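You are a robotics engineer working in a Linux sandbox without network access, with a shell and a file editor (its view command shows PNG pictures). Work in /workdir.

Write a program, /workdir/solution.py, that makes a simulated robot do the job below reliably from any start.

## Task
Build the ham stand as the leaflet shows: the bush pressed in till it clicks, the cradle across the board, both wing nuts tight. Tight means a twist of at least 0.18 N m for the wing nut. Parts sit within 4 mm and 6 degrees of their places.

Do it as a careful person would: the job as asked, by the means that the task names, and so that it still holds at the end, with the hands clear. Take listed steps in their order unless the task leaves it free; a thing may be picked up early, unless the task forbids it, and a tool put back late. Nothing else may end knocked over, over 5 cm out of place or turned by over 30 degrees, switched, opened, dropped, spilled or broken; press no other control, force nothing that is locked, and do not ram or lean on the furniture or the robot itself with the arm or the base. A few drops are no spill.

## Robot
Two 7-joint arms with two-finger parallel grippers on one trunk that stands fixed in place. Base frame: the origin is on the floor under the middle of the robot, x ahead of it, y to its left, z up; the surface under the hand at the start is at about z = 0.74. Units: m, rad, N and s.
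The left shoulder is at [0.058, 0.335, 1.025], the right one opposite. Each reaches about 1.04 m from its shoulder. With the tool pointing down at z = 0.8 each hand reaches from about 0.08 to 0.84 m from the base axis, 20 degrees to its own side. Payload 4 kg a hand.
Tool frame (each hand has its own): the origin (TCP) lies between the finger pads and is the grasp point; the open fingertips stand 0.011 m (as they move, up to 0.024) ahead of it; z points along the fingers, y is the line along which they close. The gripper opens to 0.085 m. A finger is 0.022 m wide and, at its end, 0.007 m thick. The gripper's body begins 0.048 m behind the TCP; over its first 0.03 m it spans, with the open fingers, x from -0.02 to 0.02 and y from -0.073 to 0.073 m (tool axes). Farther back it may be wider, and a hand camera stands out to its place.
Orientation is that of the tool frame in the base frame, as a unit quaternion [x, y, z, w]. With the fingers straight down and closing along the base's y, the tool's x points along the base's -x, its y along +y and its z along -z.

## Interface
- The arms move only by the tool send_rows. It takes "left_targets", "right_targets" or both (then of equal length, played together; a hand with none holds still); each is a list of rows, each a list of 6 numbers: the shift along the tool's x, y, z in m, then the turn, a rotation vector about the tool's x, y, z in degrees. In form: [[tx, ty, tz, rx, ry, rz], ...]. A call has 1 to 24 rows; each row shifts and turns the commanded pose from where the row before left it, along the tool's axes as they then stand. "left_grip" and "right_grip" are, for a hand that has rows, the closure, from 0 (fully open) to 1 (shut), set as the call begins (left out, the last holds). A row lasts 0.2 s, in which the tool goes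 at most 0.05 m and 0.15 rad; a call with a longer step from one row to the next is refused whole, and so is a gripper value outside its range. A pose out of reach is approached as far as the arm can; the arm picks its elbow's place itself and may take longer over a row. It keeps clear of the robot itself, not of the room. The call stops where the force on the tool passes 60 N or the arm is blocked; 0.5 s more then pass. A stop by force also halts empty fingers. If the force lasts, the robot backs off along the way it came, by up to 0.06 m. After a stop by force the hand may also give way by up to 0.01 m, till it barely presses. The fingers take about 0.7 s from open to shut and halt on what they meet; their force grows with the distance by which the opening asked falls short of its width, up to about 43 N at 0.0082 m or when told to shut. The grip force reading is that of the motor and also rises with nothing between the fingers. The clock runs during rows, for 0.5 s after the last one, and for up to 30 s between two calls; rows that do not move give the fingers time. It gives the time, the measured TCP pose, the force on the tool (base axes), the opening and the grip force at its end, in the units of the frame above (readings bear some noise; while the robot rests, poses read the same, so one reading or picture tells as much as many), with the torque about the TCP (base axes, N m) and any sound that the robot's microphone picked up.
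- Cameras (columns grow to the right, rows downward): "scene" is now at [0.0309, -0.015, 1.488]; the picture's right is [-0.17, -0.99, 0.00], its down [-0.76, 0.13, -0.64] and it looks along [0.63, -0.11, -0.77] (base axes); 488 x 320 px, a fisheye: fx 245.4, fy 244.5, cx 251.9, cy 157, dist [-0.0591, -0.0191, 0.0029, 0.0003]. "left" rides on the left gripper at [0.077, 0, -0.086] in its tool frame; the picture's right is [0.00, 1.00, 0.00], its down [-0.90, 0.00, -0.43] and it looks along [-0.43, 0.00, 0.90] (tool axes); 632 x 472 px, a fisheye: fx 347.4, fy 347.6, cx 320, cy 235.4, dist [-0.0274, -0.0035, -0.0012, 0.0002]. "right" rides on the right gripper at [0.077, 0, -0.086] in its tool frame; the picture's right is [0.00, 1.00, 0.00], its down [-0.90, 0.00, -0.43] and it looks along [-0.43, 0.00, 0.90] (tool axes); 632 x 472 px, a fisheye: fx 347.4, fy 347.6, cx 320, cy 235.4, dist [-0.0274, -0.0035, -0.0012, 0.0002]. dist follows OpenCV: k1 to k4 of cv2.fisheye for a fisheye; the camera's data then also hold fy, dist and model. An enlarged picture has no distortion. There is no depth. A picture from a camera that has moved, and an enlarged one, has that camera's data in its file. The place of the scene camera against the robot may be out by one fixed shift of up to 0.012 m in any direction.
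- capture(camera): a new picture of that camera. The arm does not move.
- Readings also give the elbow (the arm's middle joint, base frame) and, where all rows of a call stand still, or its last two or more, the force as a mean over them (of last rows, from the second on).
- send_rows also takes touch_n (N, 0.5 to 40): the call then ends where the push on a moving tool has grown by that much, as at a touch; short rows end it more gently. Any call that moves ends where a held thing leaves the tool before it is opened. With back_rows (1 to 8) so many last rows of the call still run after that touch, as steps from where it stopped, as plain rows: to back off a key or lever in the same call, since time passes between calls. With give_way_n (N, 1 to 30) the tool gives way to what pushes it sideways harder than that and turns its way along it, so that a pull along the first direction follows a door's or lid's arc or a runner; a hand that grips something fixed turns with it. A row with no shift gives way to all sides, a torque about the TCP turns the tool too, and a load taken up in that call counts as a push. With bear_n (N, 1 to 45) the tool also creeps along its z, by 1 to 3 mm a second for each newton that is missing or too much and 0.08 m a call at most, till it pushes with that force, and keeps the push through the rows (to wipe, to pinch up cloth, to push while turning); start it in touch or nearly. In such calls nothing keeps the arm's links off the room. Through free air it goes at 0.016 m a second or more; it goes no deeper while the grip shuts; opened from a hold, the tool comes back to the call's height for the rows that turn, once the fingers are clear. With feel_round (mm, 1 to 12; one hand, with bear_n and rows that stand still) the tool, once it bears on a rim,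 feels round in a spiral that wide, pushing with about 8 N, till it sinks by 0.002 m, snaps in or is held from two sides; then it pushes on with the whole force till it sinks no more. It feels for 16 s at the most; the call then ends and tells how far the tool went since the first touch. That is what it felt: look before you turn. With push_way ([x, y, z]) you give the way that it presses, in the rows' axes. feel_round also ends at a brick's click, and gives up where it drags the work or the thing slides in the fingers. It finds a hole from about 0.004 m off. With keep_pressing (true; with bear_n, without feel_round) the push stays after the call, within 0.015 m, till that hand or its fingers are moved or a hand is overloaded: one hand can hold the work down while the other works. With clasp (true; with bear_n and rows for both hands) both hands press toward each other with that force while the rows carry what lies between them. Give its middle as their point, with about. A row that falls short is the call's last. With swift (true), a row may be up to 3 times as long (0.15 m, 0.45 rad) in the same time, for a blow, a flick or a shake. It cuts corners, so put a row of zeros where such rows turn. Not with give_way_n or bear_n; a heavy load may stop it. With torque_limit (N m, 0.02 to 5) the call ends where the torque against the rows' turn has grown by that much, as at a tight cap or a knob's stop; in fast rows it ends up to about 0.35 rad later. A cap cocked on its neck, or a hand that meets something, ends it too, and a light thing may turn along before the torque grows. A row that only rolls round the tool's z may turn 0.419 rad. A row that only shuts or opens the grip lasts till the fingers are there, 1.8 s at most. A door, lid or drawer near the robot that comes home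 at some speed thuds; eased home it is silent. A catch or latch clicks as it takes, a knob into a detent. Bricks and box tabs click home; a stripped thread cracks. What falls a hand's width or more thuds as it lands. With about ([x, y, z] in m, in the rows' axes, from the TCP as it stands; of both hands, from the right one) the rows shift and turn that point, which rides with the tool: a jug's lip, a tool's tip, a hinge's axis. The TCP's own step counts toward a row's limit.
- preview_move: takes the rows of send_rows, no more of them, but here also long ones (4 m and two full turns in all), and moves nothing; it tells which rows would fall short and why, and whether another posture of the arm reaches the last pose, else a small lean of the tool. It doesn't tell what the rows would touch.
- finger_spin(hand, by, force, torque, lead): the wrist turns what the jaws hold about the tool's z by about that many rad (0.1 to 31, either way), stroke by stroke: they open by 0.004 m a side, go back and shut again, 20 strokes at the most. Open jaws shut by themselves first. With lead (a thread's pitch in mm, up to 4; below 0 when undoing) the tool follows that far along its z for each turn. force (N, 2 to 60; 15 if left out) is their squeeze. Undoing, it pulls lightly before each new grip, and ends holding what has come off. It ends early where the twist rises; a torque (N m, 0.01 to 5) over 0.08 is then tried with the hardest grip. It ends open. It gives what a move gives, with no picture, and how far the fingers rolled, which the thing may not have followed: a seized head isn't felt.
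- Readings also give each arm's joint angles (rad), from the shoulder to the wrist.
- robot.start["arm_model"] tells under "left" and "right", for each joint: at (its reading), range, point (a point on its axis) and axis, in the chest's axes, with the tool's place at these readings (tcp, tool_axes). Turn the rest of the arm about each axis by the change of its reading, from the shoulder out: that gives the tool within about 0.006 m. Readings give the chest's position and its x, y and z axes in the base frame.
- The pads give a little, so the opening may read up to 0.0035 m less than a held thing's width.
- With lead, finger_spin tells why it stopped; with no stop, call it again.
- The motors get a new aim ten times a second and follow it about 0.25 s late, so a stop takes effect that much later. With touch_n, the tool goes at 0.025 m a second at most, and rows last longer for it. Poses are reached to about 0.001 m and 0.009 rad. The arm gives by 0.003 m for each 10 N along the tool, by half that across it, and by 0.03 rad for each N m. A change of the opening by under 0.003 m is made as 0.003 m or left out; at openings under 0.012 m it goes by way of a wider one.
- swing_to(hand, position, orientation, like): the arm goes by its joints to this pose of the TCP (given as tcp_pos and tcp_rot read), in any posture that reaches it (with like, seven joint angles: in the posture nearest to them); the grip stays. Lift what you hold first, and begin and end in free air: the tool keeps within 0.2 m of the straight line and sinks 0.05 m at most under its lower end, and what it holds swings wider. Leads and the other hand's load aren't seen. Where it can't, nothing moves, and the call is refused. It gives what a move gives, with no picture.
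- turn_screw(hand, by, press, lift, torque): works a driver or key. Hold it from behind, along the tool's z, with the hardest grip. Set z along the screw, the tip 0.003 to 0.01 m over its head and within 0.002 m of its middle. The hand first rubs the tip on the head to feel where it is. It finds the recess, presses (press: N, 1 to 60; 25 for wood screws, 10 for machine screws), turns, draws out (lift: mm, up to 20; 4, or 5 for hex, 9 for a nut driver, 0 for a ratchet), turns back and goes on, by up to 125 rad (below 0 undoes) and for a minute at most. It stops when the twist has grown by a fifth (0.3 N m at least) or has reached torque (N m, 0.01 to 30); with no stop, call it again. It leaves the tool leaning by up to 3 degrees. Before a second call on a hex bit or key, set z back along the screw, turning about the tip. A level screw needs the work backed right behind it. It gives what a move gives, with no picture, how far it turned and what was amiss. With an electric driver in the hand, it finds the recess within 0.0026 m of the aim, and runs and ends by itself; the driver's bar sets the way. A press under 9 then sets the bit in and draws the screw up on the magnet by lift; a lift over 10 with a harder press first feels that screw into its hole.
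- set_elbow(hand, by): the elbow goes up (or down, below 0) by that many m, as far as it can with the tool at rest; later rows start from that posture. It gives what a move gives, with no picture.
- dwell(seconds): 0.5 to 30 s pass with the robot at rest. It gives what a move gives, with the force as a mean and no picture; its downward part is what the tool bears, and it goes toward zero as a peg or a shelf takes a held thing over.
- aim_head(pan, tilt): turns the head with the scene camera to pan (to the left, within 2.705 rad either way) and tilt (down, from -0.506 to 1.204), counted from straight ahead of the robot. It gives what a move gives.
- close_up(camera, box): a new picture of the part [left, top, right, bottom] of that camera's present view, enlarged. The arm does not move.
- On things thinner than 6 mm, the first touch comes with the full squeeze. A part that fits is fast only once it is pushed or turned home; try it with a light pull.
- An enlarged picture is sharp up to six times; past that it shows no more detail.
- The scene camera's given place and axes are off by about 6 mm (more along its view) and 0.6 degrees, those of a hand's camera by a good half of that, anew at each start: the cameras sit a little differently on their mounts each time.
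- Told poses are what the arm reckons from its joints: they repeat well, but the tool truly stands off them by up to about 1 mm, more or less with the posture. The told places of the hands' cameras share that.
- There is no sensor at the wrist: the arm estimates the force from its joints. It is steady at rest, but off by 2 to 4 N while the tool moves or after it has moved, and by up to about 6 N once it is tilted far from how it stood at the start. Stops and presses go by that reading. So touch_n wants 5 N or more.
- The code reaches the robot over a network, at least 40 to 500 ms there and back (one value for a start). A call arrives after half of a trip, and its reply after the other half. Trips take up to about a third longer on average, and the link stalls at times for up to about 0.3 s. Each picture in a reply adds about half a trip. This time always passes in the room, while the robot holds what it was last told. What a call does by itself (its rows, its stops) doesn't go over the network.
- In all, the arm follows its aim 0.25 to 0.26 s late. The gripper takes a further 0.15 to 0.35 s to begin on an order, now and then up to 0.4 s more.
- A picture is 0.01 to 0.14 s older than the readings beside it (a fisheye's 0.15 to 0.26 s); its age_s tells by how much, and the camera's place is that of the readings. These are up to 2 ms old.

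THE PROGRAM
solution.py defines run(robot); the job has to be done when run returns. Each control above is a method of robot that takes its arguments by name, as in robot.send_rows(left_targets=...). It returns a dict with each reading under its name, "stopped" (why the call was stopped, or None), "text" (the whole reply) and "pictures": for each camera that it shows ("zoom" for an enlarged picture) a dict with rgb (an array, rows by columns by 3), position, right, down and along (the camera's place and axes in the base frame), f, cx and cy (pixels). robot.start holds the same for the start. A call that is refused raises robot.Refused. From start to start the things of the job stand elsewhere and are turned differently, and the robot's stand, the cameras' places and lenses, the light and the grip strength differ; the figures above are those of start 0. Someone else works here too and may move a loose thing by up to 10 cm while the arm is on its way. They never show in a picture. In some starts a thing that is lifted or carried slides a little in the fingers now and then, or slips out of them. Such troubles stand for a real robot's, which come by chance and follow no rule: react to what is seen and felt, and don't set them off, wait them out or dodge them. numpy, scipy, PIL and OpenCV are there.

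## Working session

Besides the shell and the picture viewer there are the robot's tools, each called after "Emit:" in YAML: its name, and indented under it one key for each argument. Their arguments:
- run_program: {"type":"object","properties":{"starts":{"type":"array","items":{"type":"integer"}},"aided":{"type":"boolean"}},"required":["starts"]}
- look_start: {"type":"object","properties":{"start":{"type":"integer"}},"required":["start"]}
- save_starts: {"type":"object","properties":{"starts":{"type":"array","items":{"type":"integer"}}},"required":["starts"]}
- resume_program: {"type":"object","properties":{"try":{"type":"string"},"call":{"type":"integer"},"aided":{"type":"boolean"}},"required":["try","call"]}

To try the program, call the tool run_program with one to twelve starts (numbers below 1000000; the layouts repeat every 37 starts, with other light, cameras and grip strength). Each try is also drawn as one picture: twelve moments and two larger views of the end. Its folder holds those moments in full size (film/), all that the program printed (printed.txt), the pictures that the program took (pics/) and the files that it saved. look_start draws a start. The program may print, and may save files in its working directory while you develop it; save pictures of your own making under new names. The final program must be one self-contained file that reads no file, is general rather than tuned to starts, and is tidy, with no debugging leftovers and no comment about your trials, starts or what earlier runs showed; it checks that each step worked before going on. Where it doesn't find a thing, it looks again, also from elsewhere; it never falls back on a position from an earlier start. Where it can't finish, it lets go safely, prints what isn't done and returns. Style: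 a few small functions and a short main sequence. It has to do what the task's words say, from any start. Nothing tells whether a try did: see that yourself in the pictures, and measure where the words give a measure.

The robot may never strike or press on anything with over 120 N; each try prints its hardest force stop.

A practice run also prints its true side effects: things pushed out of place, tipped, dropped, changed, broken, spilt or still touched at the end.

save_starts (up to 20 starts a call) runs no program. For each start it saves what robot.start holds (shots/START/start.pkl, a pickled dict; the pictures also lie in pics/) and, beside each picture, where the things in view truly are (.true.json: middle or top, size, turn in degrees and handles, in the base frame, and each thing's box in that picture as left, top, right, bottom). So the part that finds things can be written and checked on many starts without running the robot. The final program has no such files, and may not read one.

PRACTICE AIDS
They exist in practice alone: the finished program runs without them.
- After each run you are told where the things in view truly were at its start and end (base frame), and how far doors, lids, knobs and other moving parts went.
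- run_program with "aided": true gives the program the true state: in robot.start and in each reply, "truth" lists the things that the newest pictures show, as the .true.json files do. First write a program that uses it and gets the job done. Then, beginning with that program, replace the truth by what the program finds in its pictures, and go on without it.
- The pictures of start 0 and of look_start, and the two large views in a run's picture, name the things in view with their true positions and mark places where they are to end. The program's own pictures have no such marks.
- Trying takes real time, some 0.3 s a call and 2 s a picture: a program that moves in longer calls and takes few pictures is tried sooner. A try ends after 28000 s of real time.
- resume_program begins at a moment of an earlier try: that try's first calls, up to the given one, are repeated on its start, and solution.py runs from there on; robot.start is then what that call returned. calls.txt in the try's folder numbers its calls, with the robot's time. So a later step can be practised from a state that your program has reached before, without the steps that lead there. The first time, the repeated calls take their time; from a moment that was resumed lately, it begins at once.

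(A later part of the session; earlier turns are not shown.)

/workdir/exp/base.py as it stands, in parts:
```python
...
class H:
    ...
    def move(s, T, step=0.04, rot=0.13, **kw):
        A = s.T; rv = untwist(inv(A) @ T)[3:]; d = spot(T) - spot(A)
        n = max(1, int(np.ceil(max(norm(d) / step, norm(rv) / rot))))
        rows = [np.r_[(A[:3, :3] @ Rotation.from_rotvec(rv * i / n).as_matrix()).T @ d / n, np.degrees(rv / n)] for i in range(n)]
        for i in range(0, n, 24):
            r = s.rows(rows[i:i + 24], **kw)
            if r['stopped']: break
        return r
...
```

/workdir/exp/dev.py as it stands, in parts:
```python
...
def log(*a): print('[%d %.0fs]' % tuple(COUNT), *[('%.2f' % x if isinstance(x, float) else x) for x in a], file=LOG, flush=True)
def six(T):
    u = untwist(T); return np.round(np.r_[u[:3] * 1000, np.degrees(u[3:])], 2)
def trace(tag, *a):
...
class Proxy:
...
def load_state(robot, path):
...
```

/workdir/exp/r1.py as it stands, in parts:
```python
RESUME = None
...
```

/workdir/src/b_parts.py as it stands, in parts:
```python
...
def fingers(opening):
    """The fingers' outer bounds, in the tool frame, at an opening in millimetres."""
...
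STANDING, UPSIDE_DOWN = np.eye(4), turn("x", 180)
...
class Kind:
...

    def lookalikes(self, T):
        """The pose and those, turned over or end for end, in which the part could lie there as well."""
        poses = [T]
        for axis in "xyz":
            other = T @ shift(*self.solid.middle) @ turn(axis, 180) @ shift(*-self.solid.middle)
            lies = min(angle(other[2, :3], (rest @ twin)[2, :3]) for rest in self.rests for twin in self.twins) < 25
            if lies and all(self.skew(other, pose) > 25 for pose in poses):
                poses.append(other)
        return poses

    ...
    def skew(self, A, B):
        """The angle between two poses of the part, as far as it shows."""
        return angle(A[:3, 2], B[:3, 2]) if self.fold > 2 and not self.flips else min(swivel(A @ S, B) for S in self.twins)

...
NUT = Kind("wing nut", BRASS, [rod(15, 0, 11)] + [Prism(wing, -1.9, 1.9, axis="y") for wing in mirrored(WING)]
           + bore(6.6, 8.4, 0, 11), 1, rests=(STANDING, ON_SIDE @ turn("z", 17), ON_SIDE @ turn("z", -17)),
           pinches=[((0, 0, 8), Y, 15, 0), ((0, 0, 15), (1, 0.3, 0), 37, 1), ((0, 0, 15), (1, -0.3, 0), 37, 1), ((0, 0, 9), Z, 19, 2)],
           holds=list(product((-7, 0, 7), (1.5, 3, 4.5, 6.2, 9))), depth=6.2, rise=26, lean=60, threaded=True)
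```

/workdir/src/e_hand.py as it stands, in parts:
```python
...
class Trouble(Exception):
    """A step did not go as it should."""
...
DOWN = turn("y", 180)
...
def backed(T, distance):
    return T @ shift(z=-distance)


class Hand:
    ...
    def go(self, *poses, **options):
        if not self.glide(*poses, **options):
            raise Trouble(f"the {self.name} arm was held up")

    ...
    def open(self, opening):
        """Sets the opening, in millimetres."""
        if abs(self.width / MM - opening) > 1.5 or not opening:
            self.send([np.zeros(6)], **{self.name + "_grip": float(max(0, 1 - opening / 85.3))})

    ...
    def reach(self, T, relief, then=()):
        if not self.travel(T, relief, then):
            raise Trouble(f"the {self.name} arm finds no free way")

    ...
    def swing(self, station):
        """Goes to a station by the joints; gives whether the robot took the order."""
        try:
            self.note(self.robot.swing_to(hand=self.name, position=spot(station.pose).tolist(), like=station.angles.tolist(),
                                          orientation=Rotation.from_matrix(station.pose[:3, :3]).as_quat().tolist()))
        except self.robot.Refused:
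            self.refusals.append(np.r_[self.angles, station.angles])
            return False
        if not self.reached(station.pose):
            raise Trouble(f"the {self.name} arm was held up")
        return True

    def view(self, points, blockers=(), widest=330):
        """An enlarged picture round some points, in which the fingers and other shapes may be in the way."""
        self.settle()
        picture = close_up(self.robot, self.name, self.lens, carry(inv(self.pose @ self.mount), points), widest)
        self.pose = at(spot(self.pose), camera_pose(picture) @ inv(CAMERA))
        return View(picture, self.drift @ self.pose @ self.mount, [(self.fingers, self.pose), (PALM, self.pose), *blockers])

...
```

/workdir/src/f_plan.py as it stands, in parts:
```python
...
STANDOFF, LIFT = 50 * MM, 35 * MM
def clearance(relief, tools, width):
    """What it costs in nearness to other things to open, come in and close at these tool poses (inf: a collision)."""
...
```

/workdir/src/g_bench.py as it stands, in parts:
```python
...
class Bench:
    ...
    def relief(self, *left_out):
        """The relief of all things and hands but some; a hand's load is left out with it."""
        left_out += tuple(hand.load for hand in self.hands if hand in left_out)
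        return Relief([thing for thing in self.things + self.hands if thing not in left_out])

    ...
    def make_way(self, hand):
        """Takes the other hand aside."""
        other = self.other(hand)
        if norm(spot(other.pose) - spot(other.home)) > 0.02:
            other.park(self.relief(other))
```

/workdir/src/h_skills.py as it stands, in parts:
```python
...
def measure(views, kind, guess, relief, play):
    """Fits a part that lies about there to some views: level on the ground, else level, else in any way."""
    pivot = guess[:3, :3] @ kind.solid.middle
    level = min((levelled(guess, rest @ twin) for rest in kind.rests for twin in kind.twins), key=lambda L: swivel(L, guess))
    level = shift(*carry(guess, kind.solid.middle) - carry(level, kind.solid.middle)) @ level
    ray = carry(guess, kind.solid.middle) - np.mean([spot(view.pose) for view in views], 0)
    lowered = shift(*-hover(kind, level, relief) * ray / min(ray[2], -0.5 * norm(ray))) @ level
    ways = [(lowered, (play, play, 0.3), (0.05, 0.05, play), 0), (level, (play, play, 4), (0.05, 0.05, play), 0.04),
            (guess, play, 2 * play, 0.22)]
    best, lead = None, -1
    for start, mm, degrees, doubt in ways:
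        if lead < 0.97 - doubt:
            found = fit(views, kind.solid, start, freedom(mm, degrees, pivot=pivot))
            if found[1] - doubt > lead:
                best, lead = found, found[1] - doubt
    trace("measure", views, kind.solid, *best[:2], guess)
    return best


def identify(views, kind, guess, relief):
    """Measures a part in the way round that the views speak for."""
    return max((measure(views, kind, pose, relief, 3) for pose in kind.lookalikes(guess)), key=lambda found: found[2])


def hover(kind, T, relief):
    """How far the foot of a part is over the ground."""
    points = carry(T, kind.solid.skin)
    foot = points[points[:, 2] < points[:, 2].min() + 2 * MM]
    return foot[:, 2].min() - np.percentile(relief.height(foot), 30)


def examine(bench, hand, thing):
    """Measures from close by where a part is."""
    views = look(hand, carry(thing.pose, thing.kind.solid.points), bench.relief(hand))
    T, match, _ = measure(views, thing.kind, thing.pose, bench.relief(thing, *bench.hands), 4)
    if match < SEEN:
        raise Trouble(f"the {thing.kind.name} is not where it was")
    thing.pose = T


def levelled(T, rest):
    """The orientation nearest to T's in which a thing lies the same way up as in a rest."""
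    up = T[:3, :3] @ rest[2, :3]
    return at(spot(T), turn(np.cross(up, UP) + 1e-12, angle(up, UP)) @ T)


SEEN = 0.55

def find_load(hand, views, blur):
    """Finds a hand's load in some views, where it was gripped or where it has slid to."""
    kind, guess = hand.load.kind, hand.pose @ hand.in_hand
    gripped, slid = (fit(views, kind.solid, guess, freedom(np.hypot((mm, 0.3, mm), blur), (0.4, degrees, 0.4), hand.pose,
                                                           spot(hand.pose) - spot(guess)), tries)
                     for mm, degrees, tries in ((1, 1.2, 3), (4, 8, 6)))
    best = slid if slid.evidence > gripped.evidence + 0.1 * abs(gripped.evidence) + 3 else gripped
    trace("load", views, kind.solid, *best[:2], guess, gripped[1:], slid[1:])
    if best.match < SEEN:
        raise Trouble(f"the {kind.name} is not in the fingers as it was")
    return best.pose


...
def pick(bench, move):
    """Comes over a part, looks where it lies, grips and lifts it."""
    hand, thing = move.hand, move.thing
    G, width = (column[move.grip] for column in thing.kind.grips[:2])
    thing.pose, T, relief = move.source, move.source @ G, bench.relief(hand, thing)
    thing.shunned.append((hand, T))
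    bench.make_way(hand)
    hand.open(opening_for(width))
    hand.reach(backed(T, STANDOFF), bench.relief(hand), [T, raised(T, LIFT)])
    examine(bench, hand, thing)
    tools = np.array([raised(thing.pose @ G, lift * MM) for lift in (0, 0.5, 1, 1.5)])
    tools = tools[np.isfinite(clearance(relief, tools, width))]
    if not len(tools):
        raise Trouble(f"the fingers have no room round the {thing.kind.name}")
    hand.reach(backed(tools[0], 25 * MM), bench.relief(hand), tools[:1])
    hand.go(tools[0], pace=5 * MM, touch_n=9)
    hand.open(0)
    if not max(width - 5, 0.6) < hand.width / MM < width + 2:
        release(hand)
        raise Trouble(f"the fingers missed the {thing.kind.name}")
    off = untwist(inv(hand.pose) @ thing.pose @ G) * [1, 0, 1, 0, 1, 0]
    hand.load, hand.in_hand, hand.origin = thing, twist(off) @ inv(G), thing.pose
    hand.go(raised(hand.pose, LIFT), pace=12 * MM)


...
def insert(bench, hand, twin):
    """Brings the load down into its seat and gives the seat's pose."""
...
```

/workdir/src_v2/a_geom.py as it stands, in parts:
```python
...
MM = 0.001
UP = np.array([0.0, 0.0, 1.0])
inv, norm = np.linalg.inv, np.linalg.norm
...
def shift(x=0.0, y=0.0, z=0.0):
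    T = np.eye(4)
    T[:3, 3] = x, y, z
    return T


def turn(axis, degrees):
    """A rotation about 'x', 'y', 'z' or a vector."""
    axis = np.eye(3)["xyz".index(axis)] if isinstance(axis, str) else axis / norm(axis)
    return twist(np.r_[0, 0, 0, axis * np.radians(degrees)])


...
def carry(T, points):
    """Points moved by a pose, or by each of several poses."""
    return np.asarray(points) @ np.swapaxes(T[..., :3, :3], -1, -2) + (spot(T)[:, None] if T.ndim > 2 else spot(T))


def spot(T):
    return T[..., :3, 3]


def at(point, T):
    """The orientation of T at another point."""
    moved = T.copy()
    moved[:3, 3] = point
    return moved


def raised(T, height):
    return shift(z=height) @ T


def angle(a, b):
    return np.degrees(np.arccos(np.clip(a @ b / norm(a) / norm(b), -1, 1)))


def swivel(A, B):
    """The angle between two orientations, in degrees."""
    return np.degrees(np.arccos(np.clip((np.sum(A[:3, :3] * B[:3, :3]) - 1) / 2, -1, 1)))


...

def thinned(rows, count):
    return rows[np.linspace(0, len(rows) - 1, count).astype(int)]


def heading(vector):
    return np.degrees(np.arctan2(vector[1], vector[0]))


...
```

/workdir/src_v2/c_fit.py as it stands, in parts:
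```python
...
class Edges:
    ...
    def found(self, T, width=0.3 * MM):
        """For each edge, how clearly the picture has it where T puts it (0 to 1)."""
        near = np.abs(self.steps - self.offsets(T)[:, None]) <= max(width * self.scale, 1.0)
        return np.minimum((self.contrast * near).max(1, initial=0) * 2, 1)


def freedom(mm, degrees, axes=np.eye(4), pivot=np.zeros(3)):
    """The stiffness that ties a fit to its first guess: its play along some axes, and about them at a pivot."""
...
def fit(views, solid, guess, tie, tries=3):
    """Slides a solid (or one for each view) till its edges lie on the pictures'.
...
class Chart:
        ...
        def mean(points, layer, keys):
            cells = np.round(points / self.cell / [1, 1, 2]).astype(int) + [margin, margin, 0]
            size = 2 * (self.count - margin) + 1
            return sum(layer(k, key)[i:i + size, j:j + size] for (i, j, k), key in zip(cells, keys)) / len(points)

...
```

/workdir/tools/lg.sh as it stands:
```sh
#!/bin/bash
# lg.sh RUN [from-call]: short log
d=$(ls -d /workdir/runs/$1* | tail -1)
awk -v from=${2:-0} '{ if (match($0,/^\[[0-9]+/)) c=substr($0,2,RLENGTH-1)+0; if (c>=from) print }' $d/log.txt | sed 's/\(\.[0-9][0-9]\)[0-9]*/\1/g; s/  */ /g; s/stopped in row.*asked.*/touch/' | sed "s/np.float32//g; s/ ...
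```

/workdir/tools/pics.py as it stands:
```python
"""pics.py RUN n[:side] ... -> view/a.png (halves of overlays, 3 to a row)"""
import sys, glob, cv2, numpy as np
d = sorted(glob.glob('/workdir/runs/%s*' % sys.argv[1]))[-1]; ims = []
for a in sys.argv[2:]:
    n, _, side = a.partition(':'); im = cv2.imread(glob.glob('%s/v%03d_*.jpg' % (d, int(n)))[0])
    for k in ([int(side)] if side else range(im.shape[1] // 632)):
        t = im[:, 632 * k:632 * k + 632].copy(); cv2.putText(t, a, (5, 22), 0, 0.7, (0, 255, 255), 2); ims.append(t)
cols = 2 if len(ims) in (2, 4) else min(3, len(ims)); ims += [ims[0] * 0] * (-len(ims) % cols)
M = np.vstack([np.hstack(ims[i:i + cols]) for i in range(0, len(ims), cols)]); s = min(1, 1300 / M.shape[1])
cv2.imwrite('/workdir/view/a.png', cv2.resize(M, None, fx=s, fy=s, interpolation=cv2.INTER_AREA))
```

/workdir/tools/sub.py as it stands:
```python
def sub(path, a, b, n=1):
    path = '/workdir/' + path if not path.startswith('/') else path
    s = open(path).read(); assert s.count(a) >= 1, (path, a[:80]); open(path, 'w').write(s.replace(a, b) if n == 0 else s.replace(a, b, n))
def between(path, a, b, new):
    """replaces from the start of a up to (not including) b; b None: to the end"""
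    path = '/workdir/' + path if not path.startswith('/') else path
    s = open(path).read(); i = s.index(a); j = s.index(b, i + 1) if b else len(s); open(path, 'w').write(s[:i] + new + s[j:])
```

```bash
cd /workdir; tools/lg.sh 027 0 170
```

```text
[643 1045s] STATE wing nut
[643 1045s] plan wing nut right 19 1831 False 18.80 15.00 2.00
[653 1064s] v001 measure wing nut match 0.89 moved [3.06 1.1 0.71] [-3.64 16.6 -0.04] at [ 521.8 -297.8 751.9]
[658 1072s] TROUBLE the fingers missed the wing nut
[658 1072s] vantage right 0.50 [0. 0. 0.3] [0.33 0.92 0.22]
[662 1080s] worth 0.72
[664 1084s] v002 measure wing nut match 0.95 moved [ 0.14 -0.2 -2.86] [-0. 0. 1.08] at [ 524.2 -298.9 747.9]
[664 1084s] v003 measure wing nut match 0.28 moved [ 1.03 -4.67 0.16] [-0. 0. -0.53] at [ 531.1 -322.1 750.9]
[664 1084s] cand wing nut 0.94 0.73 [ 527.34 -308.24 747.92]
[667 1087s] v004 measure wing nut match 0.69 moved [0.14 0.05 3.19] [ 0. 0. -0.88] at [ 524.5 -298.8 751.1]
[667 1087s] v005 measure wing nut match 0.25 moved [ 0.89 -4.53 2.98] [ 0. -0. -2.32] at [ 531. -322.2 750.9]
[667 1087s] ground 0.68 0.18
[667 1087s] STATE wing nut
[667 1087s] plan wing nut right 37 1670 True 6.34 0.30 89.84
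[675 1103s] v006 measure wing nut match 0.93 moved [-0.98 -0.83 1.49] [-10.09 31.59 -0.53] at [ 523.6 -299.7 752.6]
[675 1103s] TROUBLE the fingers have no room round the wing nut
[675 1103s] vantage right 0.14 [ 0. -0. 0.3] [ 0.33 -0.92 0.22]
[679 1109s] worth 0.82
[681 1112s] v007 measure wing nut match 0.87 moved [-0.45 -0. -0.58] [-0. -0. 0.31] at [ 523.4 -300.2 750.9]
[681 1112s] v008 measure wing nut match 0.43 moved [-2.42 -3.41 -0.54] [-0. -0. 0.7] at [ 527.4 -322.2 750.9]
[681 1112s] cand wing nut 0.86 0.87 [ 526.35 -309.51 750.91]
[684 1115s] v009 measure wing nut match 0.92 moved [ 0.25 -0.25 0.26] [-0.01 -0. -0.33] at [ 523.7 -300.4 751.2]
[684 1115s] v010 measure wing nut match 0.42 moved [-1.11 -3.47 0.09] [-0. 0. 2.93] at [ 528.7 -322.2 751. ]
[684 1115s] ground 0.92 0.23
[684 1115s] STATE wing nut
[684 1115s] plan wing nut right 37 864 True 6.30 0.30 89.85
[692 1133s] v011 measure wing nut match 0.91 moved [0.36 0.64 0.61] [ 0.01 0. -0.16] at [ 524.1 -299.7 751.8]
[697 1141s] TROUBLE the fingers missed the wing nut
[697 1141s] vantage right 0.14 [0. 0. 0.3] [0.33 0.92 0.22]
[701 1146s] worth 0.75
[703 1150s] v012 measure wing nut match 0.90 moved [ 0.12 -0.28 0.41] [0. 0. 2.03] at [ 530.4 -299.4 750.9]
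[703 1150s] v013 measure wing nut match 0.26 moved [ 1.57 -4.24 0.46] [-0. 0. 0.54] at [ 539.2 -321.5 750.9]
[703 1150s] cand wing nut 0.90 0.69 [ 534.22 -308.4 750.88]
[706 1152s] v014 measure wing nut match 0.67 moved [0.01 0.09 0.2 ] [-0. 0. -0.16] at [ 530.4 -299.3 751.1]
[706 1152s] v015 measure wing nut match 0.26 moved [ 0.52 -4.07 0.08] [-0. 0. -3.56] at [ 538. -321.7 751. ]
[706 1152s] ground 0.67 0.15
[706 1152s] STATE wing nut
[706 1152s] plan wing nut right 37 1605 True 8.56 60.00 29.84
[714 1163s] v016 measure wing nut match 0.94 moved [ 0.21 -2.12 1.4 ] [-12.24 30.59 -0.77] at [ 530.8 -301.3 752.5]
[714 1163s] TROUBLE the fingers have no room round the wing nut
[714 1163s] vantage right 0.25 [0. 0. 0.3] [-0.63 0.75 0.22]
[718 1169s] worth 0.66
[720 1173s] v017 measure wing nut match 0.91 moved [ 0.06 -0.16 -0.51] [-0. -0. 0.93] at [ 529.8 -299.1 750.9]
[720 1173s] v018 measure wing nut match 0.30 moved [ 2.26 -4. -0.5 ] [-0. -0. 2.44] at [ 539.6 -321. 750.9]
[720 1173s] cand wing nut 0.90 0.56 [ 533.47 -308.18 750.93]
[723 1176s] v019 measure wing nut match 0.96 moved [-0.34 -0.04 0.14] [-0. -0. -0.09] at [ 529.5 -299.1 751.1]
[723 1176s] v020 measure wing nut match 0.34 moved [ 0.97 -2.93 -5.44] [-0.01 -0. 5.16] at [ 538.9 -319.8 745.5]
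[723 1176s] ground 0.96 0.14
[723 1176s] STATE wing nut
[723 1176s] plan wing nut right 37 1134 True 9.71 0.30 89.85
[731 1195s] v021 measure wing nut match 0.92 moved [-0.17 -0.4 0.38] [ 0. -0. 0.16] at [ 529.3 -299.5 751.5]
[735 1201s] REFUSED swing_to it found no way there; nothing moved
[735 1201s] REFUSED swing_to it found no way there; nothing moved
[735 1201s] REFUSED swing_to it found no way there; nothing moved
[735 1201s] REFUSED swing_to it found no way there; nothing moved
[736 1204s] REFUSED swing_to it found no way there; nothing moved
[736 1204s] TROUBLE the right arm finds no free way
[740 1210s] vantage right 0.13 [ 0. -0. 0.3] [ 0.49 -0.84 0.22]
[744 1215s] worth 0.74
[746 1218s] v022 measure wing nut match 0.86 moved [-0.56 -0.04 -0.42] [-0. -0. 0.91] at [ 529.7 -299.7 750.9]
[746 1218s] v023 measure wing nut match 0.43 moved [-2.42 -3.6 -0.38] [-0. -0. 1.3] at [ 535. -321.5 750.9]
[746 1218s] cand wing nut 0.86 0.85 [ 533.25 -308.85 750.91]
[749 1221s] v024 measure wing nut match 0.92 moved [0.08 0.06 0.1 ] [0. 0. 0.01] at [ 529.7 -299.7 751. ]
[749 1221s] v025 measure wing nut match 0.42 moved [-0.86 -3.23 0.06] [0. 0. 4.03] at [ 536.6 -320.9 751. ]
[749 1221s] ground 0.91 0.08
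[749 1221s] STATE wing nut
[749 1221s] plan wing nut right 37 1140 True 10.00 0.30 89.85
[757 1241s] v026 measure wing nut match 0.94 moved [0.47 0.25 0.7 ] [-0. 0. -0.3] at [ 530.2 -299.4 751.7]
[762 1249s] TROUBLE the fingers missed the wing nut
[762 1249s] vantage right 0.14 [0. 0. 0.3] [0.33 0.92 0.22]
[766 1254s] worth 0.52
[768 1258s] v027 measure wing nut match 0.89 moved [ 0.24 -0.3 -1.53] [-0. -0. -1.01] at [ 521.4 -301.8 743.4]
[768 1258s] cand wing nut 0.89 0.5 [ 521.39 -301.85 753.24]
[771 1261s] v028 measure wing nut match 0.90 moved [-0. 0.3 0.42] [-0. -0. 0.11] at [ 521.4 -301.5 743.9]
[771 1261s] ground 0.89 0.43
[771 1261s] STATE wing nut
[771 1261s] plan wing nut left 37 1613 True 4.89 45.00 44.84
[782 1279s] v029 measure wing nut match 0.94 moved [-1.31 -0.71 0.28] [0. 0. 0.29] at [ 520.1 -302.3 744.2]
[787 1286s] REFUSED swing_to it found no way there; nothing moved
[787 1286s] REFUSED swing_to it found no way there; nothing moved
[788 1288s] REFUSED swing_to it found no way there; nothing moved
[789 1289s] REFUSED swing_to it found no way there; nothing moved
[790 1293s] REFUSED swing_to it found no way there; nothing moved
[790 1293s] TROUBLE the left arm finds no free way
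[795 1303s] vantage right 0.11 [ 0. -0. 0.3] [0.17 0.96 0.22]
[801 1316s] worth 0.55
[803 1320s] v030 measure wing nut match 0.92 moved [ 0.11 -0.17 -1.38] [-0. -0. 0.18] at [ 522.7 -301.8 743.4]
[803 1320s] cand wing nut 0.91 0.51 [ 522.72 -301.75 753.24]
[806 1323s] v031 measure wing nut match 0.93 moved [-0.32 0.05 0.46] [0. 0. 0.24] at [ 522.4 -301.7 743.9]
[806 1323s] ground 0.92 0.46
[806 1323s] STATE wing nut
[806 1323s] plan wing nut left 37 1454 True 5.07 45.00 44.84
[815 1338s] v032 measure wing nut match 0.93 moved [-0.82 -1.89 1.65] [-0. 0. 0.45] at [ 521.6 -303.6 745.6]
[820 1346s] REFUSED swing_to it found no way there; nothing moved
[820 1346s] REFUSED swing_to it found no way there; nothing moved
[820 1346s] REFUSED swing_to it found no way there; nothing moved
[821 1348s] REFUSED swing_to it found no way there; nothing moved
[821 1348s] REFUSED swing_to it found no way there; nothing moved
[821 1348s] TROUBLE the left arm finds no free way
[825 1358s] vantage right 0.23 [0. 0. 0.3] [-0.33 0.92 0.22]
[829 1368s] vantage right 0.09 [ 0. -0. 0.3] [-0.33 0.92 0.22]
[832 1382s] worth 0.83
[834 1395s] v033 measure wing nut match 0.90 moved [ 0.28 -0.05 -3.09] [ 0.01 0. -0.38] at [522.9 -38.4 740. ]
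[834 1395s] cand wing nut 0.90 0.99 [522.92 -38.42 749.8 ]
[837 1398s] v034 measure wing nut match 0.88 moved [-0.05 -0.03 0.13] [0. 0. 0.07] at [522.9 -38.4 740.1]
[837 1398s] ground 0.88 0.13
[837 1398s] STATE wing nut
[837 1398s] plan wing nut left 15 351 True 2.84 15.00 14.91
[847 1416s] v035 measure wing nut match 0.93 moved [ 1.7 -1.01 0.24] [-0. 0. -0.66] at [524.6 -39.5 740.4]
[847 1416s] TROUBLE the fingers have no room round the wing nut
[847 1416s] vantage left 0.12 [0. 0. 0.3] [-0.63 -0.75 0.22]
[851 1422s] vantage left 0.05 [ 0. -0. 0.3] [-0.63 -0.75 0.22]
[854 1435s] vantage right 0.13 [ 0. -0. 0.3] [0. 0.97 0.22]
[858 1454s] worth 0.86
[860 1467s] v036 measure wing nut match 0.92 moved [ 0.43 2.51 -5.79] [0. 0. 0.6] at [523.7 -37.5 740. ]
[860 1467s] cand wing nut 0.92 1.0 [523.73 -37.48 749.83]
[863 1470s] v037 measure wing nut match 0.93 moved [-0.25 -0.21 0.69] [-0. 0. 0.08] at [523.5 -37.7 740.7]
[863 1470s] ground 0.92 0.72
[863 1470s] STATE wing nut
[863 1470s] plan wing nut left 15 411 True 2.91 15.00 14.91
[873 1490s] v038 measure wing nut match 0.93 moved [-1.21 -3.34 0.16] [-0. 0. -0.15] at [522.3 -41. 740.9]
[881 1509s] v039 load wing nut match 0.93 moved [-0.44 0.02 0.35] [ 0.03 -0.05 -0.01] at [ 717.9 153.9 1006.9] ((0.92), (113.01)) ((0.91), (114.08))
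[881 1509s] vantage right 6.57 [-0.07 -0.18 0.14] [0.13 0.35 0.93]
[888 1521s] v040 load wing nut match 0.88 moved [-1.01 -0.19 -0.34] [ 0.06 -0.61 0.37] at [ 717. 153.7 1006.6] ((0.88), (78.83)) ((0.89), (79.51))
[888 1521s] v041 bearer upright match 0.78 moved [ 0.35 -0.44 0.92] [-0.09 -0.04 0.01] at [718.1 153.9 752. ]
[888 1521s] span 0.00 [[ 2.94 -0.32 3.36]]
[891 1527s] peck [0. 0. 0.] [ 0.02 -0.17 0.45 -0.15 0.36 0.12] [1.9 2.3 3.2] None
[892 1528s] down [-0.63 -0.27 0.46 -0.15 0.48 0.12] [2. 2.1 7.6] None
[899 1535s] v042 seated wing nut match 0.84 moved [-0.03 0.54 0.46] [-0.74 0.12 -0.48] at [721.3 154.5 978.3]
[899 1535s] STATE wing nut
[908 1555s] v043 nut wing nut match 0.91 moved [-2.51 -0.15 -0.32] [0.16 0.02 0.15] at [718.8 154.3 977.9]
[912 1563s] stroke -9.74 122.19 None -0.31 21.20 [2. 1. 0.9]
[915 1565s] v044 nut wing nut match 0.94 moved [1.53 0.75 0.08] [-0.08 -0.05 0.54] at [720.3 155.1 978. ]
[918 1576s] stroke -91.07 122.30 None -0.13 21.20 [1.4 0.6 0.9]
[921 1578s] v045 nut wing nut match 0.94 moved [-0.32 -0.07 -0.38] [-0.07 0.02 0.58] at [720. 155. 977.6]
[924 1590s] stroke -91.34 122.16 None -0.10 21.20 [3. 0.5 1.1]
[927 1592s] v046 nut wing nut match 0.93 moved [-0.59 0.33 -0.66] [-0.1 -0.06 0.53] at [719.4 155.3 977. ]
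[930 1605s] stroke -91.32 122.03 None -0.22 21.20 [1.6 0.2 0.5]
[933 1607s] v047 nut wing nut match 0.94 moved [ 0.64 -0.28 -0.35] [-0.06 0.03 0.13] at [720.1 155. 976.6]
[936 1618s] stroke -91.15 122.35 None -0.13 21.20 [ 2.2 -0.2 0.1]
[939 1620s] v048 nut wing nut match 0.94 moved [-0.39 0.49 -0.62] [-0.1 -0.07 0.18] at [719.7 155.5 976. ]
[942 1632s] stroke -90.78 122.33 None -0.26 21.20 [0.1 0.7 1.3]
[945 1634s] v049 nut wing nut match 0.93 moved [ 0.61 -0.53 -0.41] [-0.07 0.03 -0.15] at [720.3 154.9 975.6]
[948 1645s] stroke -90.57 122.28 None -0.13 21.20 [0.8 0.2 1.1]
[951 1647s] v050 nut wing nut match 0.91 moved [-0.02 0.22 -0.6 ] [-0.09 -0.04 0.57] at [720.3 155.2 975. ]
[954 1660s] stroke -91.23 122.07 None -0.24 21.20 [ 2.3 -0.3 -1. ]
[957 1662s] v051 nut wing nut match 0.92 moved [ 0.01 -0.17 -0.34] [-0.08 0.03 -0.54] at [720.3 155. 974.7]
[960 1674s] stroke -90.45 122.17 None -0.19 21.20 [ 0.4 -0.1 0.1]
[963 1676s] v052 nut wing nut match 0.95 moved [-0.27 0.05 -0.48] [-0.11 -0.01 -0.07] at [720. 155. 974.2]
[966 1687s] stroke -90.71 122.16 None -0.18 21.20 [ 1.1 -0.2 -0.4]
[969 1689s] v053 nut wing nut match 0.96 moved [ 0.31 0.01 -0.43] [-0.09 0.03 -0.67] at [720.3 155. 973.7]
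[972 1701s] stroke -90.22 122.18 None -0.18 21.20 [ 0.9 -0.1 0.4]
[975 1703s] v054 nut wing nut match 0.95 moved [-0.21 0.28 -0.69] [-0.1 -0.03 0.17] at [720.1 155.2 973.1]
[978 1714s] stroke -90.94 122.16 None -0.18 21.20 [1.7 0.6 0.5]
[981 1716s] v055 nut wing nut match 0.94 moved [-0.53 -0.23 -0.58] [-0.06 -0.01 0.5 ] at [719.6 155. 972.5]
[984 1726s] STOP send_rows touch
[984 1726s] stroke -91.37 53.82 touch
[989 1730s] v056 nut wing nut match 0.91 moved [-0.3 0.19 -0.36] [ 0.03 -0.03 -9.05] at [719.3 155.2 972.1]
[992 1735s] STOP send_rows touch
[992 1735s] stroke 20.00 59.38 touch
[993 1736s] STOP send_rows stopped in row 3 (left hand): the held thing left the tool; the commanded pose is now the measured one
[1001 1743s] v057 nut wing nut match 0.91 moved [-0.23 -0.04 -0.51] [ 0.02 -0.06 -7.67] at [719.1 155.2 971.6]
[1001 1743s] v058 bar bar match 0.95 moved [-1.22 0.83 -0.87] [ 0.15 -0.04 0.43] at [674.3 155.4 963.1] 0.52
[1001 1743s] STATE wing nut
[1001 1743s] plan wing nut right 37 1478 True 3.64 30.00 29.84
[1010 1760s] v059 measure wing nut match 0.95 moved [1.06 0.44 0.98] [ 0.01 -0. 0.06] at [ 520.5 -255.5 744.9]
[1019 1776s] v060 load wing nut match 0.92 moved [-0.06 0.17 0.49] [-0.1 0.05 0.1 ] at [ 628.8 154.9 1007.4] ((0.92), (138.38)) ((0.91), (137.52))
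[1019 1776s] vantage left 5.05 [-0.07 0.18 0.14] [ 0.13 -0.35 0.93]
[1027 1790s] v061 load wing nut match 0.94 moved [-0.2 0.17 -2.07] [ 0.46 -0.33 -0.23] at [ 628.6 155.1 1005.3] ((0.94), (228.66)) ((0.93), (227.28))
[1027 1790s] v062 bearer upright match 0.87 moved [-0.37 1.17 1.11] [0.01 0.12 0. ] at [633.8 154.9 752.6]
[1027 1790s] span 0.00 [[1.93 1.01 3.77]]
[1030 1796s] peck [0. 0. 0.] [ 0.07 0.41 -0.05 -0.12 0.17 0.38] [-2.1 -0.7 -0.3] None
[1031 1796s] down [ 0.13 -0.12 -0.04 -0.19 0.26 0.36] [-2.2 -1. 4.6] None
[1038 1803s] v063 seated wing nut match 0.96 moved [-0.11 -0.27 -0.06] [0.36 0.06 0.87] at [630.2 155.3 978.3]
[1038 1803s] STATE wing nut
[1048 1821s] v064 nut wing nut match 0.93 moved [-0.58 -0.89 0.3 ] [-0.02 -0.09 -0.23] at [629.7 154.5 978.6]
[1052 1830s] stroke -30.56 121.98 None -0.24 21.60 [3. 1.4 1.2]
[1055 1832s] v065 nut wing nut match 0.93 moved [ 1.66 0.03 -0.29] [-0.08 0.05 -2.31] at [631.3 154.5 978.3]
[1058 1843s] stroke -88.70 122.35 None -0.15 21.60 [ 0.5 0.1 -0.7]
[1061 1845s] v066 nut wing nut match 0.92 moved [ 0.39 0.42 -0.44] [-0.08 0.02 -1.47] at [631.7 154.9 977.9]
[1064 1857s] stroke -89.18 122.20 None -0.23 21.60 [2.4 1.2 1.7]
[1067 1859s] v067 nut wing nut match 0.90 moved [ 0.16 -0.23 -0.56] [-0.06 0.04 1.79] at [631.9 154.6 977.3]
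[1070 1870s] stroke -92.58 122.21 None -0.22 21.60 [ 2.3 -0.8 1.3]
[1073 1872s] v068 nut wing nut match 0.91 moved [ 0.11 0.05 -0.64] [-0.08 0.03 2.7 ] at [632. 154.7 976.7]
[1076 1885s] stroke -93.49 122.34 None -0.19 21.60 [1.6 0.6 1.1]
[1079 1887s] v069 nut wing nut match 0.92 moved [-0.12 0.14 -0.66] [-0.08 0.04 2.51] at [631.8 154.8 976. ]
[1082 1899s] stroke -93.17 122.46 None -0.29 21.60 [1.9 0.5 0.2]
[1085 1902s] v070 nut wing nut match 0.92 moved [-0.01 0.19 -0.44] [-0.07 0.03 1.11] at [631.8 155. 975.6]
[1088 1914s] stroke -91.65 121.98 None -0.30 21.60 [2. 0.6 0.4]
[1091 1916s] v071 nut wing nut match 0.91 moved [-0.1 -0.05 -0.61] [-0.08 0.03 2.35] at [631.7 154.9 974.9]
[1094 1928s] stroke -93.36 122.56 None -0.23 21.60 [0.7 1.2 1.3]
[1097 1930s] v072 nut wing nut match 0.88 moved [ 0.86 0.24 -0.39] [-0.07 0.04 2.41] at [632.6 155.2 974.6]
[1100 1942s] stroke -92.85 122.36 None -0.16 21.60 [ 0.1 -0.3 0.8]
[1103 1944s] v073 nut wing nut match 0.87 moved [-0.2 -0.13 -0.54] [-0.06 0.04 2.18] at [632.4 155. 974. ]
[1106 1956s] stroke -92.82 121.99 None -0.18 21.20 [ 1.3 -0.3 1.3]
[1109 1958s] v074 nut wing nut match 0.90 moved [ 0.08 0.1 -0.47] [-0.07 0.03 -1.27] at [632.4 155.1 973.5]
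[1112 1970s] stroke -89.74 121.87 None -0.19 21.60 [1.4 0.9 1.4]
[1115 1972s] v075 nut wing nut match 0.90 moved [ 0.02 -0.07 -0.54] [-0.07 0.04 2.43] at [632.5 155. 973. ]
[1118 1984s] stroke -93.55 122.46 None -0.20 21.60 [1.5 0.8 1.3]
[1121 1986s] v076 nut wing nut match 0.92 moved [ 0.16 0.21 -0.59] [-0.09 0.04 2.34] at [632.6 155.2 972.4]
[1124 1996s] STOP send_rows touch
[1124 1996s] stroke -92.89 24.31 touch
[1129 2001s] v077 nut wing nut match 0.94 moved [-2.32 -0.34 0.09] [ 0.03 -0.03 -9. ] at [630.3 154.9 972.5]
[1132 2006s] STOP send_rows touch
[1132 2006s] stroke -9.67 37.57 touch
[1133 2006s] STOP send_rows stopped in row 3 (left hand): the held thing left the tool; the commanded pose is now the measured one
[1141 2014s] v078 nut wing nut match 0.95 moved [-0.59 -0. -0.73] [ -0.05 -0.01 -10.64] at [629.7 154.9 971.8]
[1141 2014s] v079 bar bar match 0.98 moved [-1.63 0.25 -1.28] [0.21 0.03 0.54] at [673.9 154.8 962.7] 1.10
[1143 2018s] DONE []
```

```bash
cd /workdir; python3 tools/pics.py 027 6 11 26; ls runs/027_start3/state*; grep -n "swing" runs/027_start3/calls.txt | sed -n 1,3p
```

```text
runs/027_start3/state_1001.pkl
runs/027_start3/state_1038.pkl
runs/027_start3/state_643.pkl
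runs/027_start3/state_667.pkl
runs/027_start3/state_684.pkl
runs/027_start3/state_706.pkl
runs/027_start3/state_723.pkl
runs/027_start3/state_749.pkl
runs/027_start3/state_771.pkl
runs/027_start3/state_806.pkl
runs/027_start3/state_837.pkl
runs/027_start3/state_863.pkl
runs/027_start3/state_899.pkl
58:58 73.4 s swing_to
106:106 131.7 s swing_to
118:118 150.8 s swing_to
```

View /workdir/view/a.png

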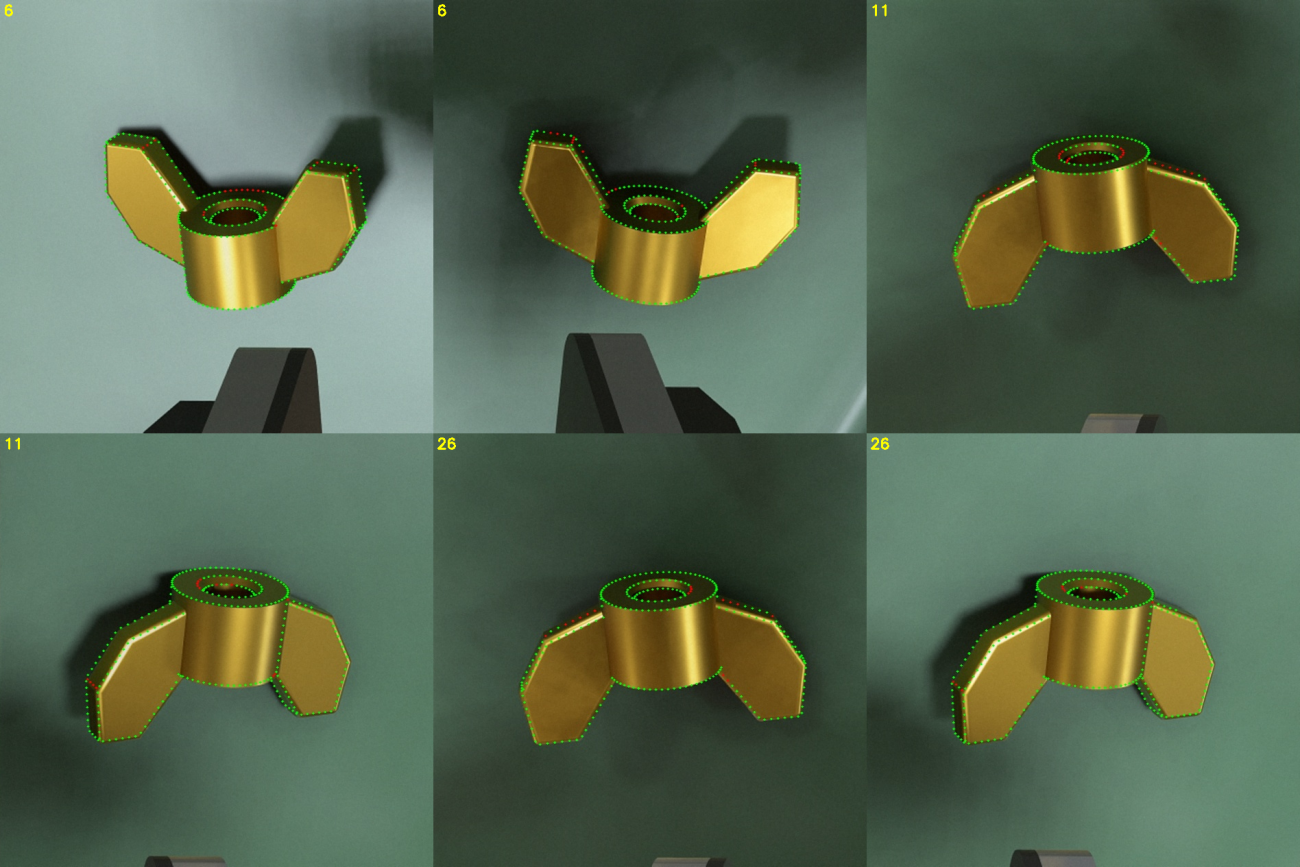

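```bash
cd /workdir; python3 - <<'EOF'
import sys; sys.path.insert(0, 'tools')
from sub import *
between('src/b_parts.py', '    def lookalikes', '    def top', '''    def levelled(self, T):
        """The poses nearest to T in which the part lies in each of its rests, its middle kept; the nearest first."""
        poses = [levelled(T @ shift(*self.solid.middle), rest @ twin) @ shift(*-self.solid.middle)
                 for rest, twin in product(self.rests, self.twins)]
        return sorted(poses, key=lambda pose: swivel(pose, T))

    def lookalikes(self, T):
        """The pose and those, rocked, turned over or end for end, in which the part could lie there as well."""
        poses = [T]
        for flip in (STANDING, turn("x", 180), turn("y", 180), turn("z", 180)):
            turned = T @ shift(*self.solid.middle) @ flip @ shift(*-self.solid.middle)
            for other in self.levelled(turned):
                if swivel(other, turned) < 40 and all(self.skew(other, pose) > 25 for pose in poses):
                    poses.append(other)
        return poses

''')
between('src/h_skills.py', 'def levelled', 'SEEN = ', '')
sub('src/a_geom.py', 'def thinned', '''def levelled(T, rest):
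    """The orientation nearest to T's in which a thing lies the same way up as in a rest."""
    up = T[:3, :3] @ rest[2, :3]
    return at(spot(T), turn(np.cross(up, UP) + 1e-12, angle(up, UP)) @ T)


def thinned''')
between('src/h_skills.py', '    pivot = guess[:3, :3] @ kind.solid.middle\n    level', '    ray =', '''    pivot, level = guess[:3, :3] @ kind.solid.middle, kind.levelled(guess)[0]
''')
between('src/h_skills.py', 'def identify', 'def hover', '''def identify(views, kind, guess, relief):
    """Measures a part, in another way round than guessed where the views clearly speak for that."""
    first, *others = (measure(views, kind, pose, relief, 4) for pose in kind.lookalikes(guess))
    return max([first] + [other for other in others if outweighs(other, first)], key=lambda found: found.evidence)


def outweighs(one, other):
    return one.evidence > other.evidence + 0.1 * abs(other.evidence) + 3


''')
sub('src/h_skills.py', 'slid if slid.evidence > gripped.evidence + 0.1 * abs(gripped.evidence) + 3 else gripped', 'slid if outweighs(slid, gripped) else gripped')
sub('src/h_skills.py', 'measure(views, thing.kind, thing.pose, bench.relief(thing, *bench.hands), 4)', 'identify(views, thing.kind, thing.pose, bench.relief(thing, *bench.hands))')
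sub('src/h_skills.py', '''    thing.pose, T, relief = move.source, move.source @ G, bench.relief(hand, thing)
    thing.shunned.append((hand, T))
    bench.make_way(hand)
''', '''    thing.pose, T = move.source, move.source @ G
    thing.shunned.append((hand, T))
    bench.make_way(hand)
''')
sub('src/h_skills.py', 'clearance(relief, tools, width))]', 'clearance(bench.relief(hand, thing), tools, width))]')
sub('src/h_skills.py', '''    hand.open(0)
    if not max''', '''    hand.open(0)
    trace("gripped", hand.width / MM, width, six(inv(thing.pose @ G) @ hand.pose), hand.force)
    if not max''')
sub('src/e_hand.py', '''        except self.robot.Refused:
''', '''        except self.robot.Refused:
            trace("refusal", self.angles, station.angles, spot(self.pose), spot(station.pose))
''')
EOF
cat > exp/n4.py <<'EOF'
def run(robot):
    robot = Proxy(robot)
    try:
        bench = load_state(robot, RESUME); nut = bench.parts[-2]; hand = bench.hands[1]
        for tilt, gap in [(0, -1), (0, 0.5), (30, -1), (45, -1), (0, -1), (30, 0), (-30, -1), (15, -0.5), (0, 0), (45, 0)]:
            def tool():
                p = carry(nut.pose, [0, 0, 14 * MM]); ax = nut.pose[:3, 2]
                T = shift(*p) @ turn('z', heading(ax)) @ turn('y', tilt) @ DOWN
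                if T[0, 0] < 0: T = T @ turn('z', 180)
                pts = carry(T, fingers(37).points); low = pts[pts[:, 2] < pts[:, 2].min() + 0.5 * MM]
                mid = low.mean(0) if tilt == 0 else low.mean(0) - T[:3, 2] * 0
                return shift(*np.r_[(p - mid)[:2], 0.744 + gap * MM - pts[:, 2].min() - (1.2 * MM if tilt else 0)]) @ T
            hand.open(46); T = tool()
            hand.reach(backed(T, STANDOFF), bench.relief(hand), [T]); examine(bench, hand, nut)
            if abs(nut.pose[2, 2]) > 0.5: raise Trouble('not lying')
            T = tool(); hand.go(backed(T, 25 * MM)); hand.go(T, pace=5 * MM); f0 = hand.force; hand.open(0)
            log('TRIAL', tilt, gap, 'w %.1f' % (hand.width / MM), six(inv(T) @ hand.pose), f0, hand.force)
            if hand.width > 30 * MM:
                hand.load, hand.in_hand = nut, inv(hand.pose) @ nut.pose; P = hand.pose
                hand.go(raised(hand.pose, LIFT), pace=12 * MM)
                v = [hand.view(carry(nut.pose, NUT.solid.points), widest=420)]
                F = fit(v, NUT.solid, nut.pose, freedom(1.5, 6, pivot=nut.pose[:3, :3] @ NUT.solid.middle), 6); trace('held', v, NUT.solid, *F[:2], nut.pose, hand.width / MM)
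                hand.go(raised(P, MM), pace=6 * MM)
            hand.load = None; hand.open(46); hand.go(backed(hand.pose, STANDOFF), pace=15 * MM)
    except Exception:
        log(traceback.format_exc()[-400:])
EOF
tools/res.sh 027 684 exp/n4.py
```

```text
(no output)
```

Emit:
resume_program:
  try: "027_start3"
  call: 684
  aided: true

```text
start 3: the program ran to its end; ended at 1175 s after 45 calls; force stops 0; side effects: none; picture: runs/028_start3/film.png
truly, at the start (base frame, m): ham stand board middle [0.675, 0.02, 0.753], turned -90.0 degrees; upright middle [0.626, 0.418, 0.752], turned -93.0 degrees; spacer sleeve middle [0.554, 0.273, 0.759], turned -93.0 degrees; upright middle [0.622, 0.332, 0.752], turned -93.0 degrees; spacer sleeve middle [0.684, 0.267, 0.759], turned -93.0 degrees; brace panel middle [0.603, -0.275, 0.758], turned 116.0 degrees; hoof saddle middle [0.723, -0.259, 0.757], turned -90.0 degrees; clamp bar middle [0.723, -0.327, 0.756], turned -90.0 degrees; hip cradle middle [0.723, -0.393, 0.783], turned -90.0 degrees; drip dish middle [0.603, -0.383, 0.754], turned 0.0 degrees; wing nut middle [0.52, -0.256, 0.754], turned -90.0 degrees; wing nut middle [0.522, -0.309, 0.751], turned 12.0 degrees; swivel bush middle [0.497, -0.363, 0.755], turned 63.0 degrees; green spares tray middle [0.638, -0.325, 0.751], turned -90.0 degrees; green parts tray middle [0.628, 0.354, 0.746], turned -93.0 degrees; ham stand leaflet middle [0.96, 0.025, 0.873], turned -96.0 degrees
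truly, at the end (base frame, m): ham stand board middle [0.675, 0.02, 0.753], turned -90.0 degrees; upright middle [0.717, 0.154, 0.867], turned -90.0 degrees; spacer sleeve middle [0.721, 0.155, 0.948], turned 25.0 degrees; upright middle [0.633, 0.154, 0.867], turned 90.0 degrees; spacer sleeve middle [0.63, 0.154, 0.948], turned -113.0 degrees; brace panel middle [0.675, 0.154, 0.876], turned -90.0 degrees; hoof saddle middle [0.674, 0.155, 0.92], turned -90.0 degrees; clamp bar middle [0.675, 0.154, 0.967], turned -90.0 degrees; hip cradle middle [0.675, -0.106, 0.797], turned -90.0 degrees; drip dish middle [0.676, 0.031, 0.771], turned -90.0 degrees; wing nut middle [0.522, -0.255, 0.754], turned -90.0 degrees; wing nut middle [0.526, -0.313, 0.751], turned 22.0 degrees; swivel bush middle [0.675, -0.105, 0.765], turned -151.0 degrees; green spares tray middle [0.639, -0.324, 0.751], turned -90.0 degrees; green parts tray middle [0.628, 0.354, 0.746], turned -93.0 degrees
```

```bash
cd /workdir; tools/lg.sh 028 0 170 | grep -v "match 0\.[0-6]"
```

```text
[693 1125s] v001 measure wing nut match 0.90 moved [-0.17 1.27 0.61] [ 0. -0. 0.46] at [ 523.5 -299.1 751.8]
[693 1125s] v002 measure wing nut match 0.91 moved [-0.08 0.84 1.47] [-10.36 31.57 0.18] at [ 523.6 -299.6 752.6]
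[696 1132s] TRIAL 0 -1 w 37.2 [-0.75 0.4 -1.29 0.02 -0.16 -0.01] [-0.7 0.5 1.6] [-1.7 0.8 3.3]
[699 1134s] v005 held wing nut match 0.97 moved [-0.41 -0.22 0.63] [-0.03 0.78 0.47] at [ 523.1 -299.5 785.1] 37.20
[709 1145s] v006 measure wing nut match 0.91 moved [-0.17 -0.4 -0.76] [ 0.09 -0.07 0.61] at [ 523.1 -299.6 751.5]
[709 1145s] v007 measure wing nut match 0.90 moved [-0.1 -0.65 -0.24] [-10.47 31.06 0.12] at [ 523.3 -299.8 752. ]
[712 1154s] TRIAL 0 0.50 w 37.6 [ 0.1 0.31 -0.69 -0.07 -0.09 -0.13] [-3.6 1.2 -0.7] [-1.1 -0.5 -1.2]
[715 1156s] v010 held wing nut match 0.95 moved [-0.36 -0.03 0.88] [0.16 0.72 0.32] at [ 522.5 -299.5 787.1] 37.60
[725 1167s] v011 measure wing nut match 0.94 moved [ 0.45 -0.86 -0.22] [0. 0. 0.26] at [ 523.3 -300.6 752.2]
[728 1174s] TRIAL 30 -1 w 37.2 [-1.06 -0.71 -2.64 0.04 0.29 -0.11] [-1.1 -3.5 4.1] [-0.8 -1.7 6.9]
[729 1175s] STOP send_rows stopped in row 3 (right hand): the held thing left the tool; the commanded pose is now the measured one
[729 1175s] or a, b in zip(leg, leg[1:])], **options)
 ~~~~~~~~~^^^^^^^^^^^^^^^^^^^^^^^^^^^^^^^^^^^^^^^^^^^^^^^^^^^^^^^^^^^^^^^^
 File "solution.py", line 812, in send
 self.note(self.robot.send_rows(**options))
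 ~~~~~~~~~^^^^^^^^^^^^^^^^^^^^^^^^^^^^^^^^^
 File "solution.py", line 799, in note
 raise Trouble(f"the {self.name} hand lost its hold")
<run_path>.Trouble: the right hand lost its hold
```

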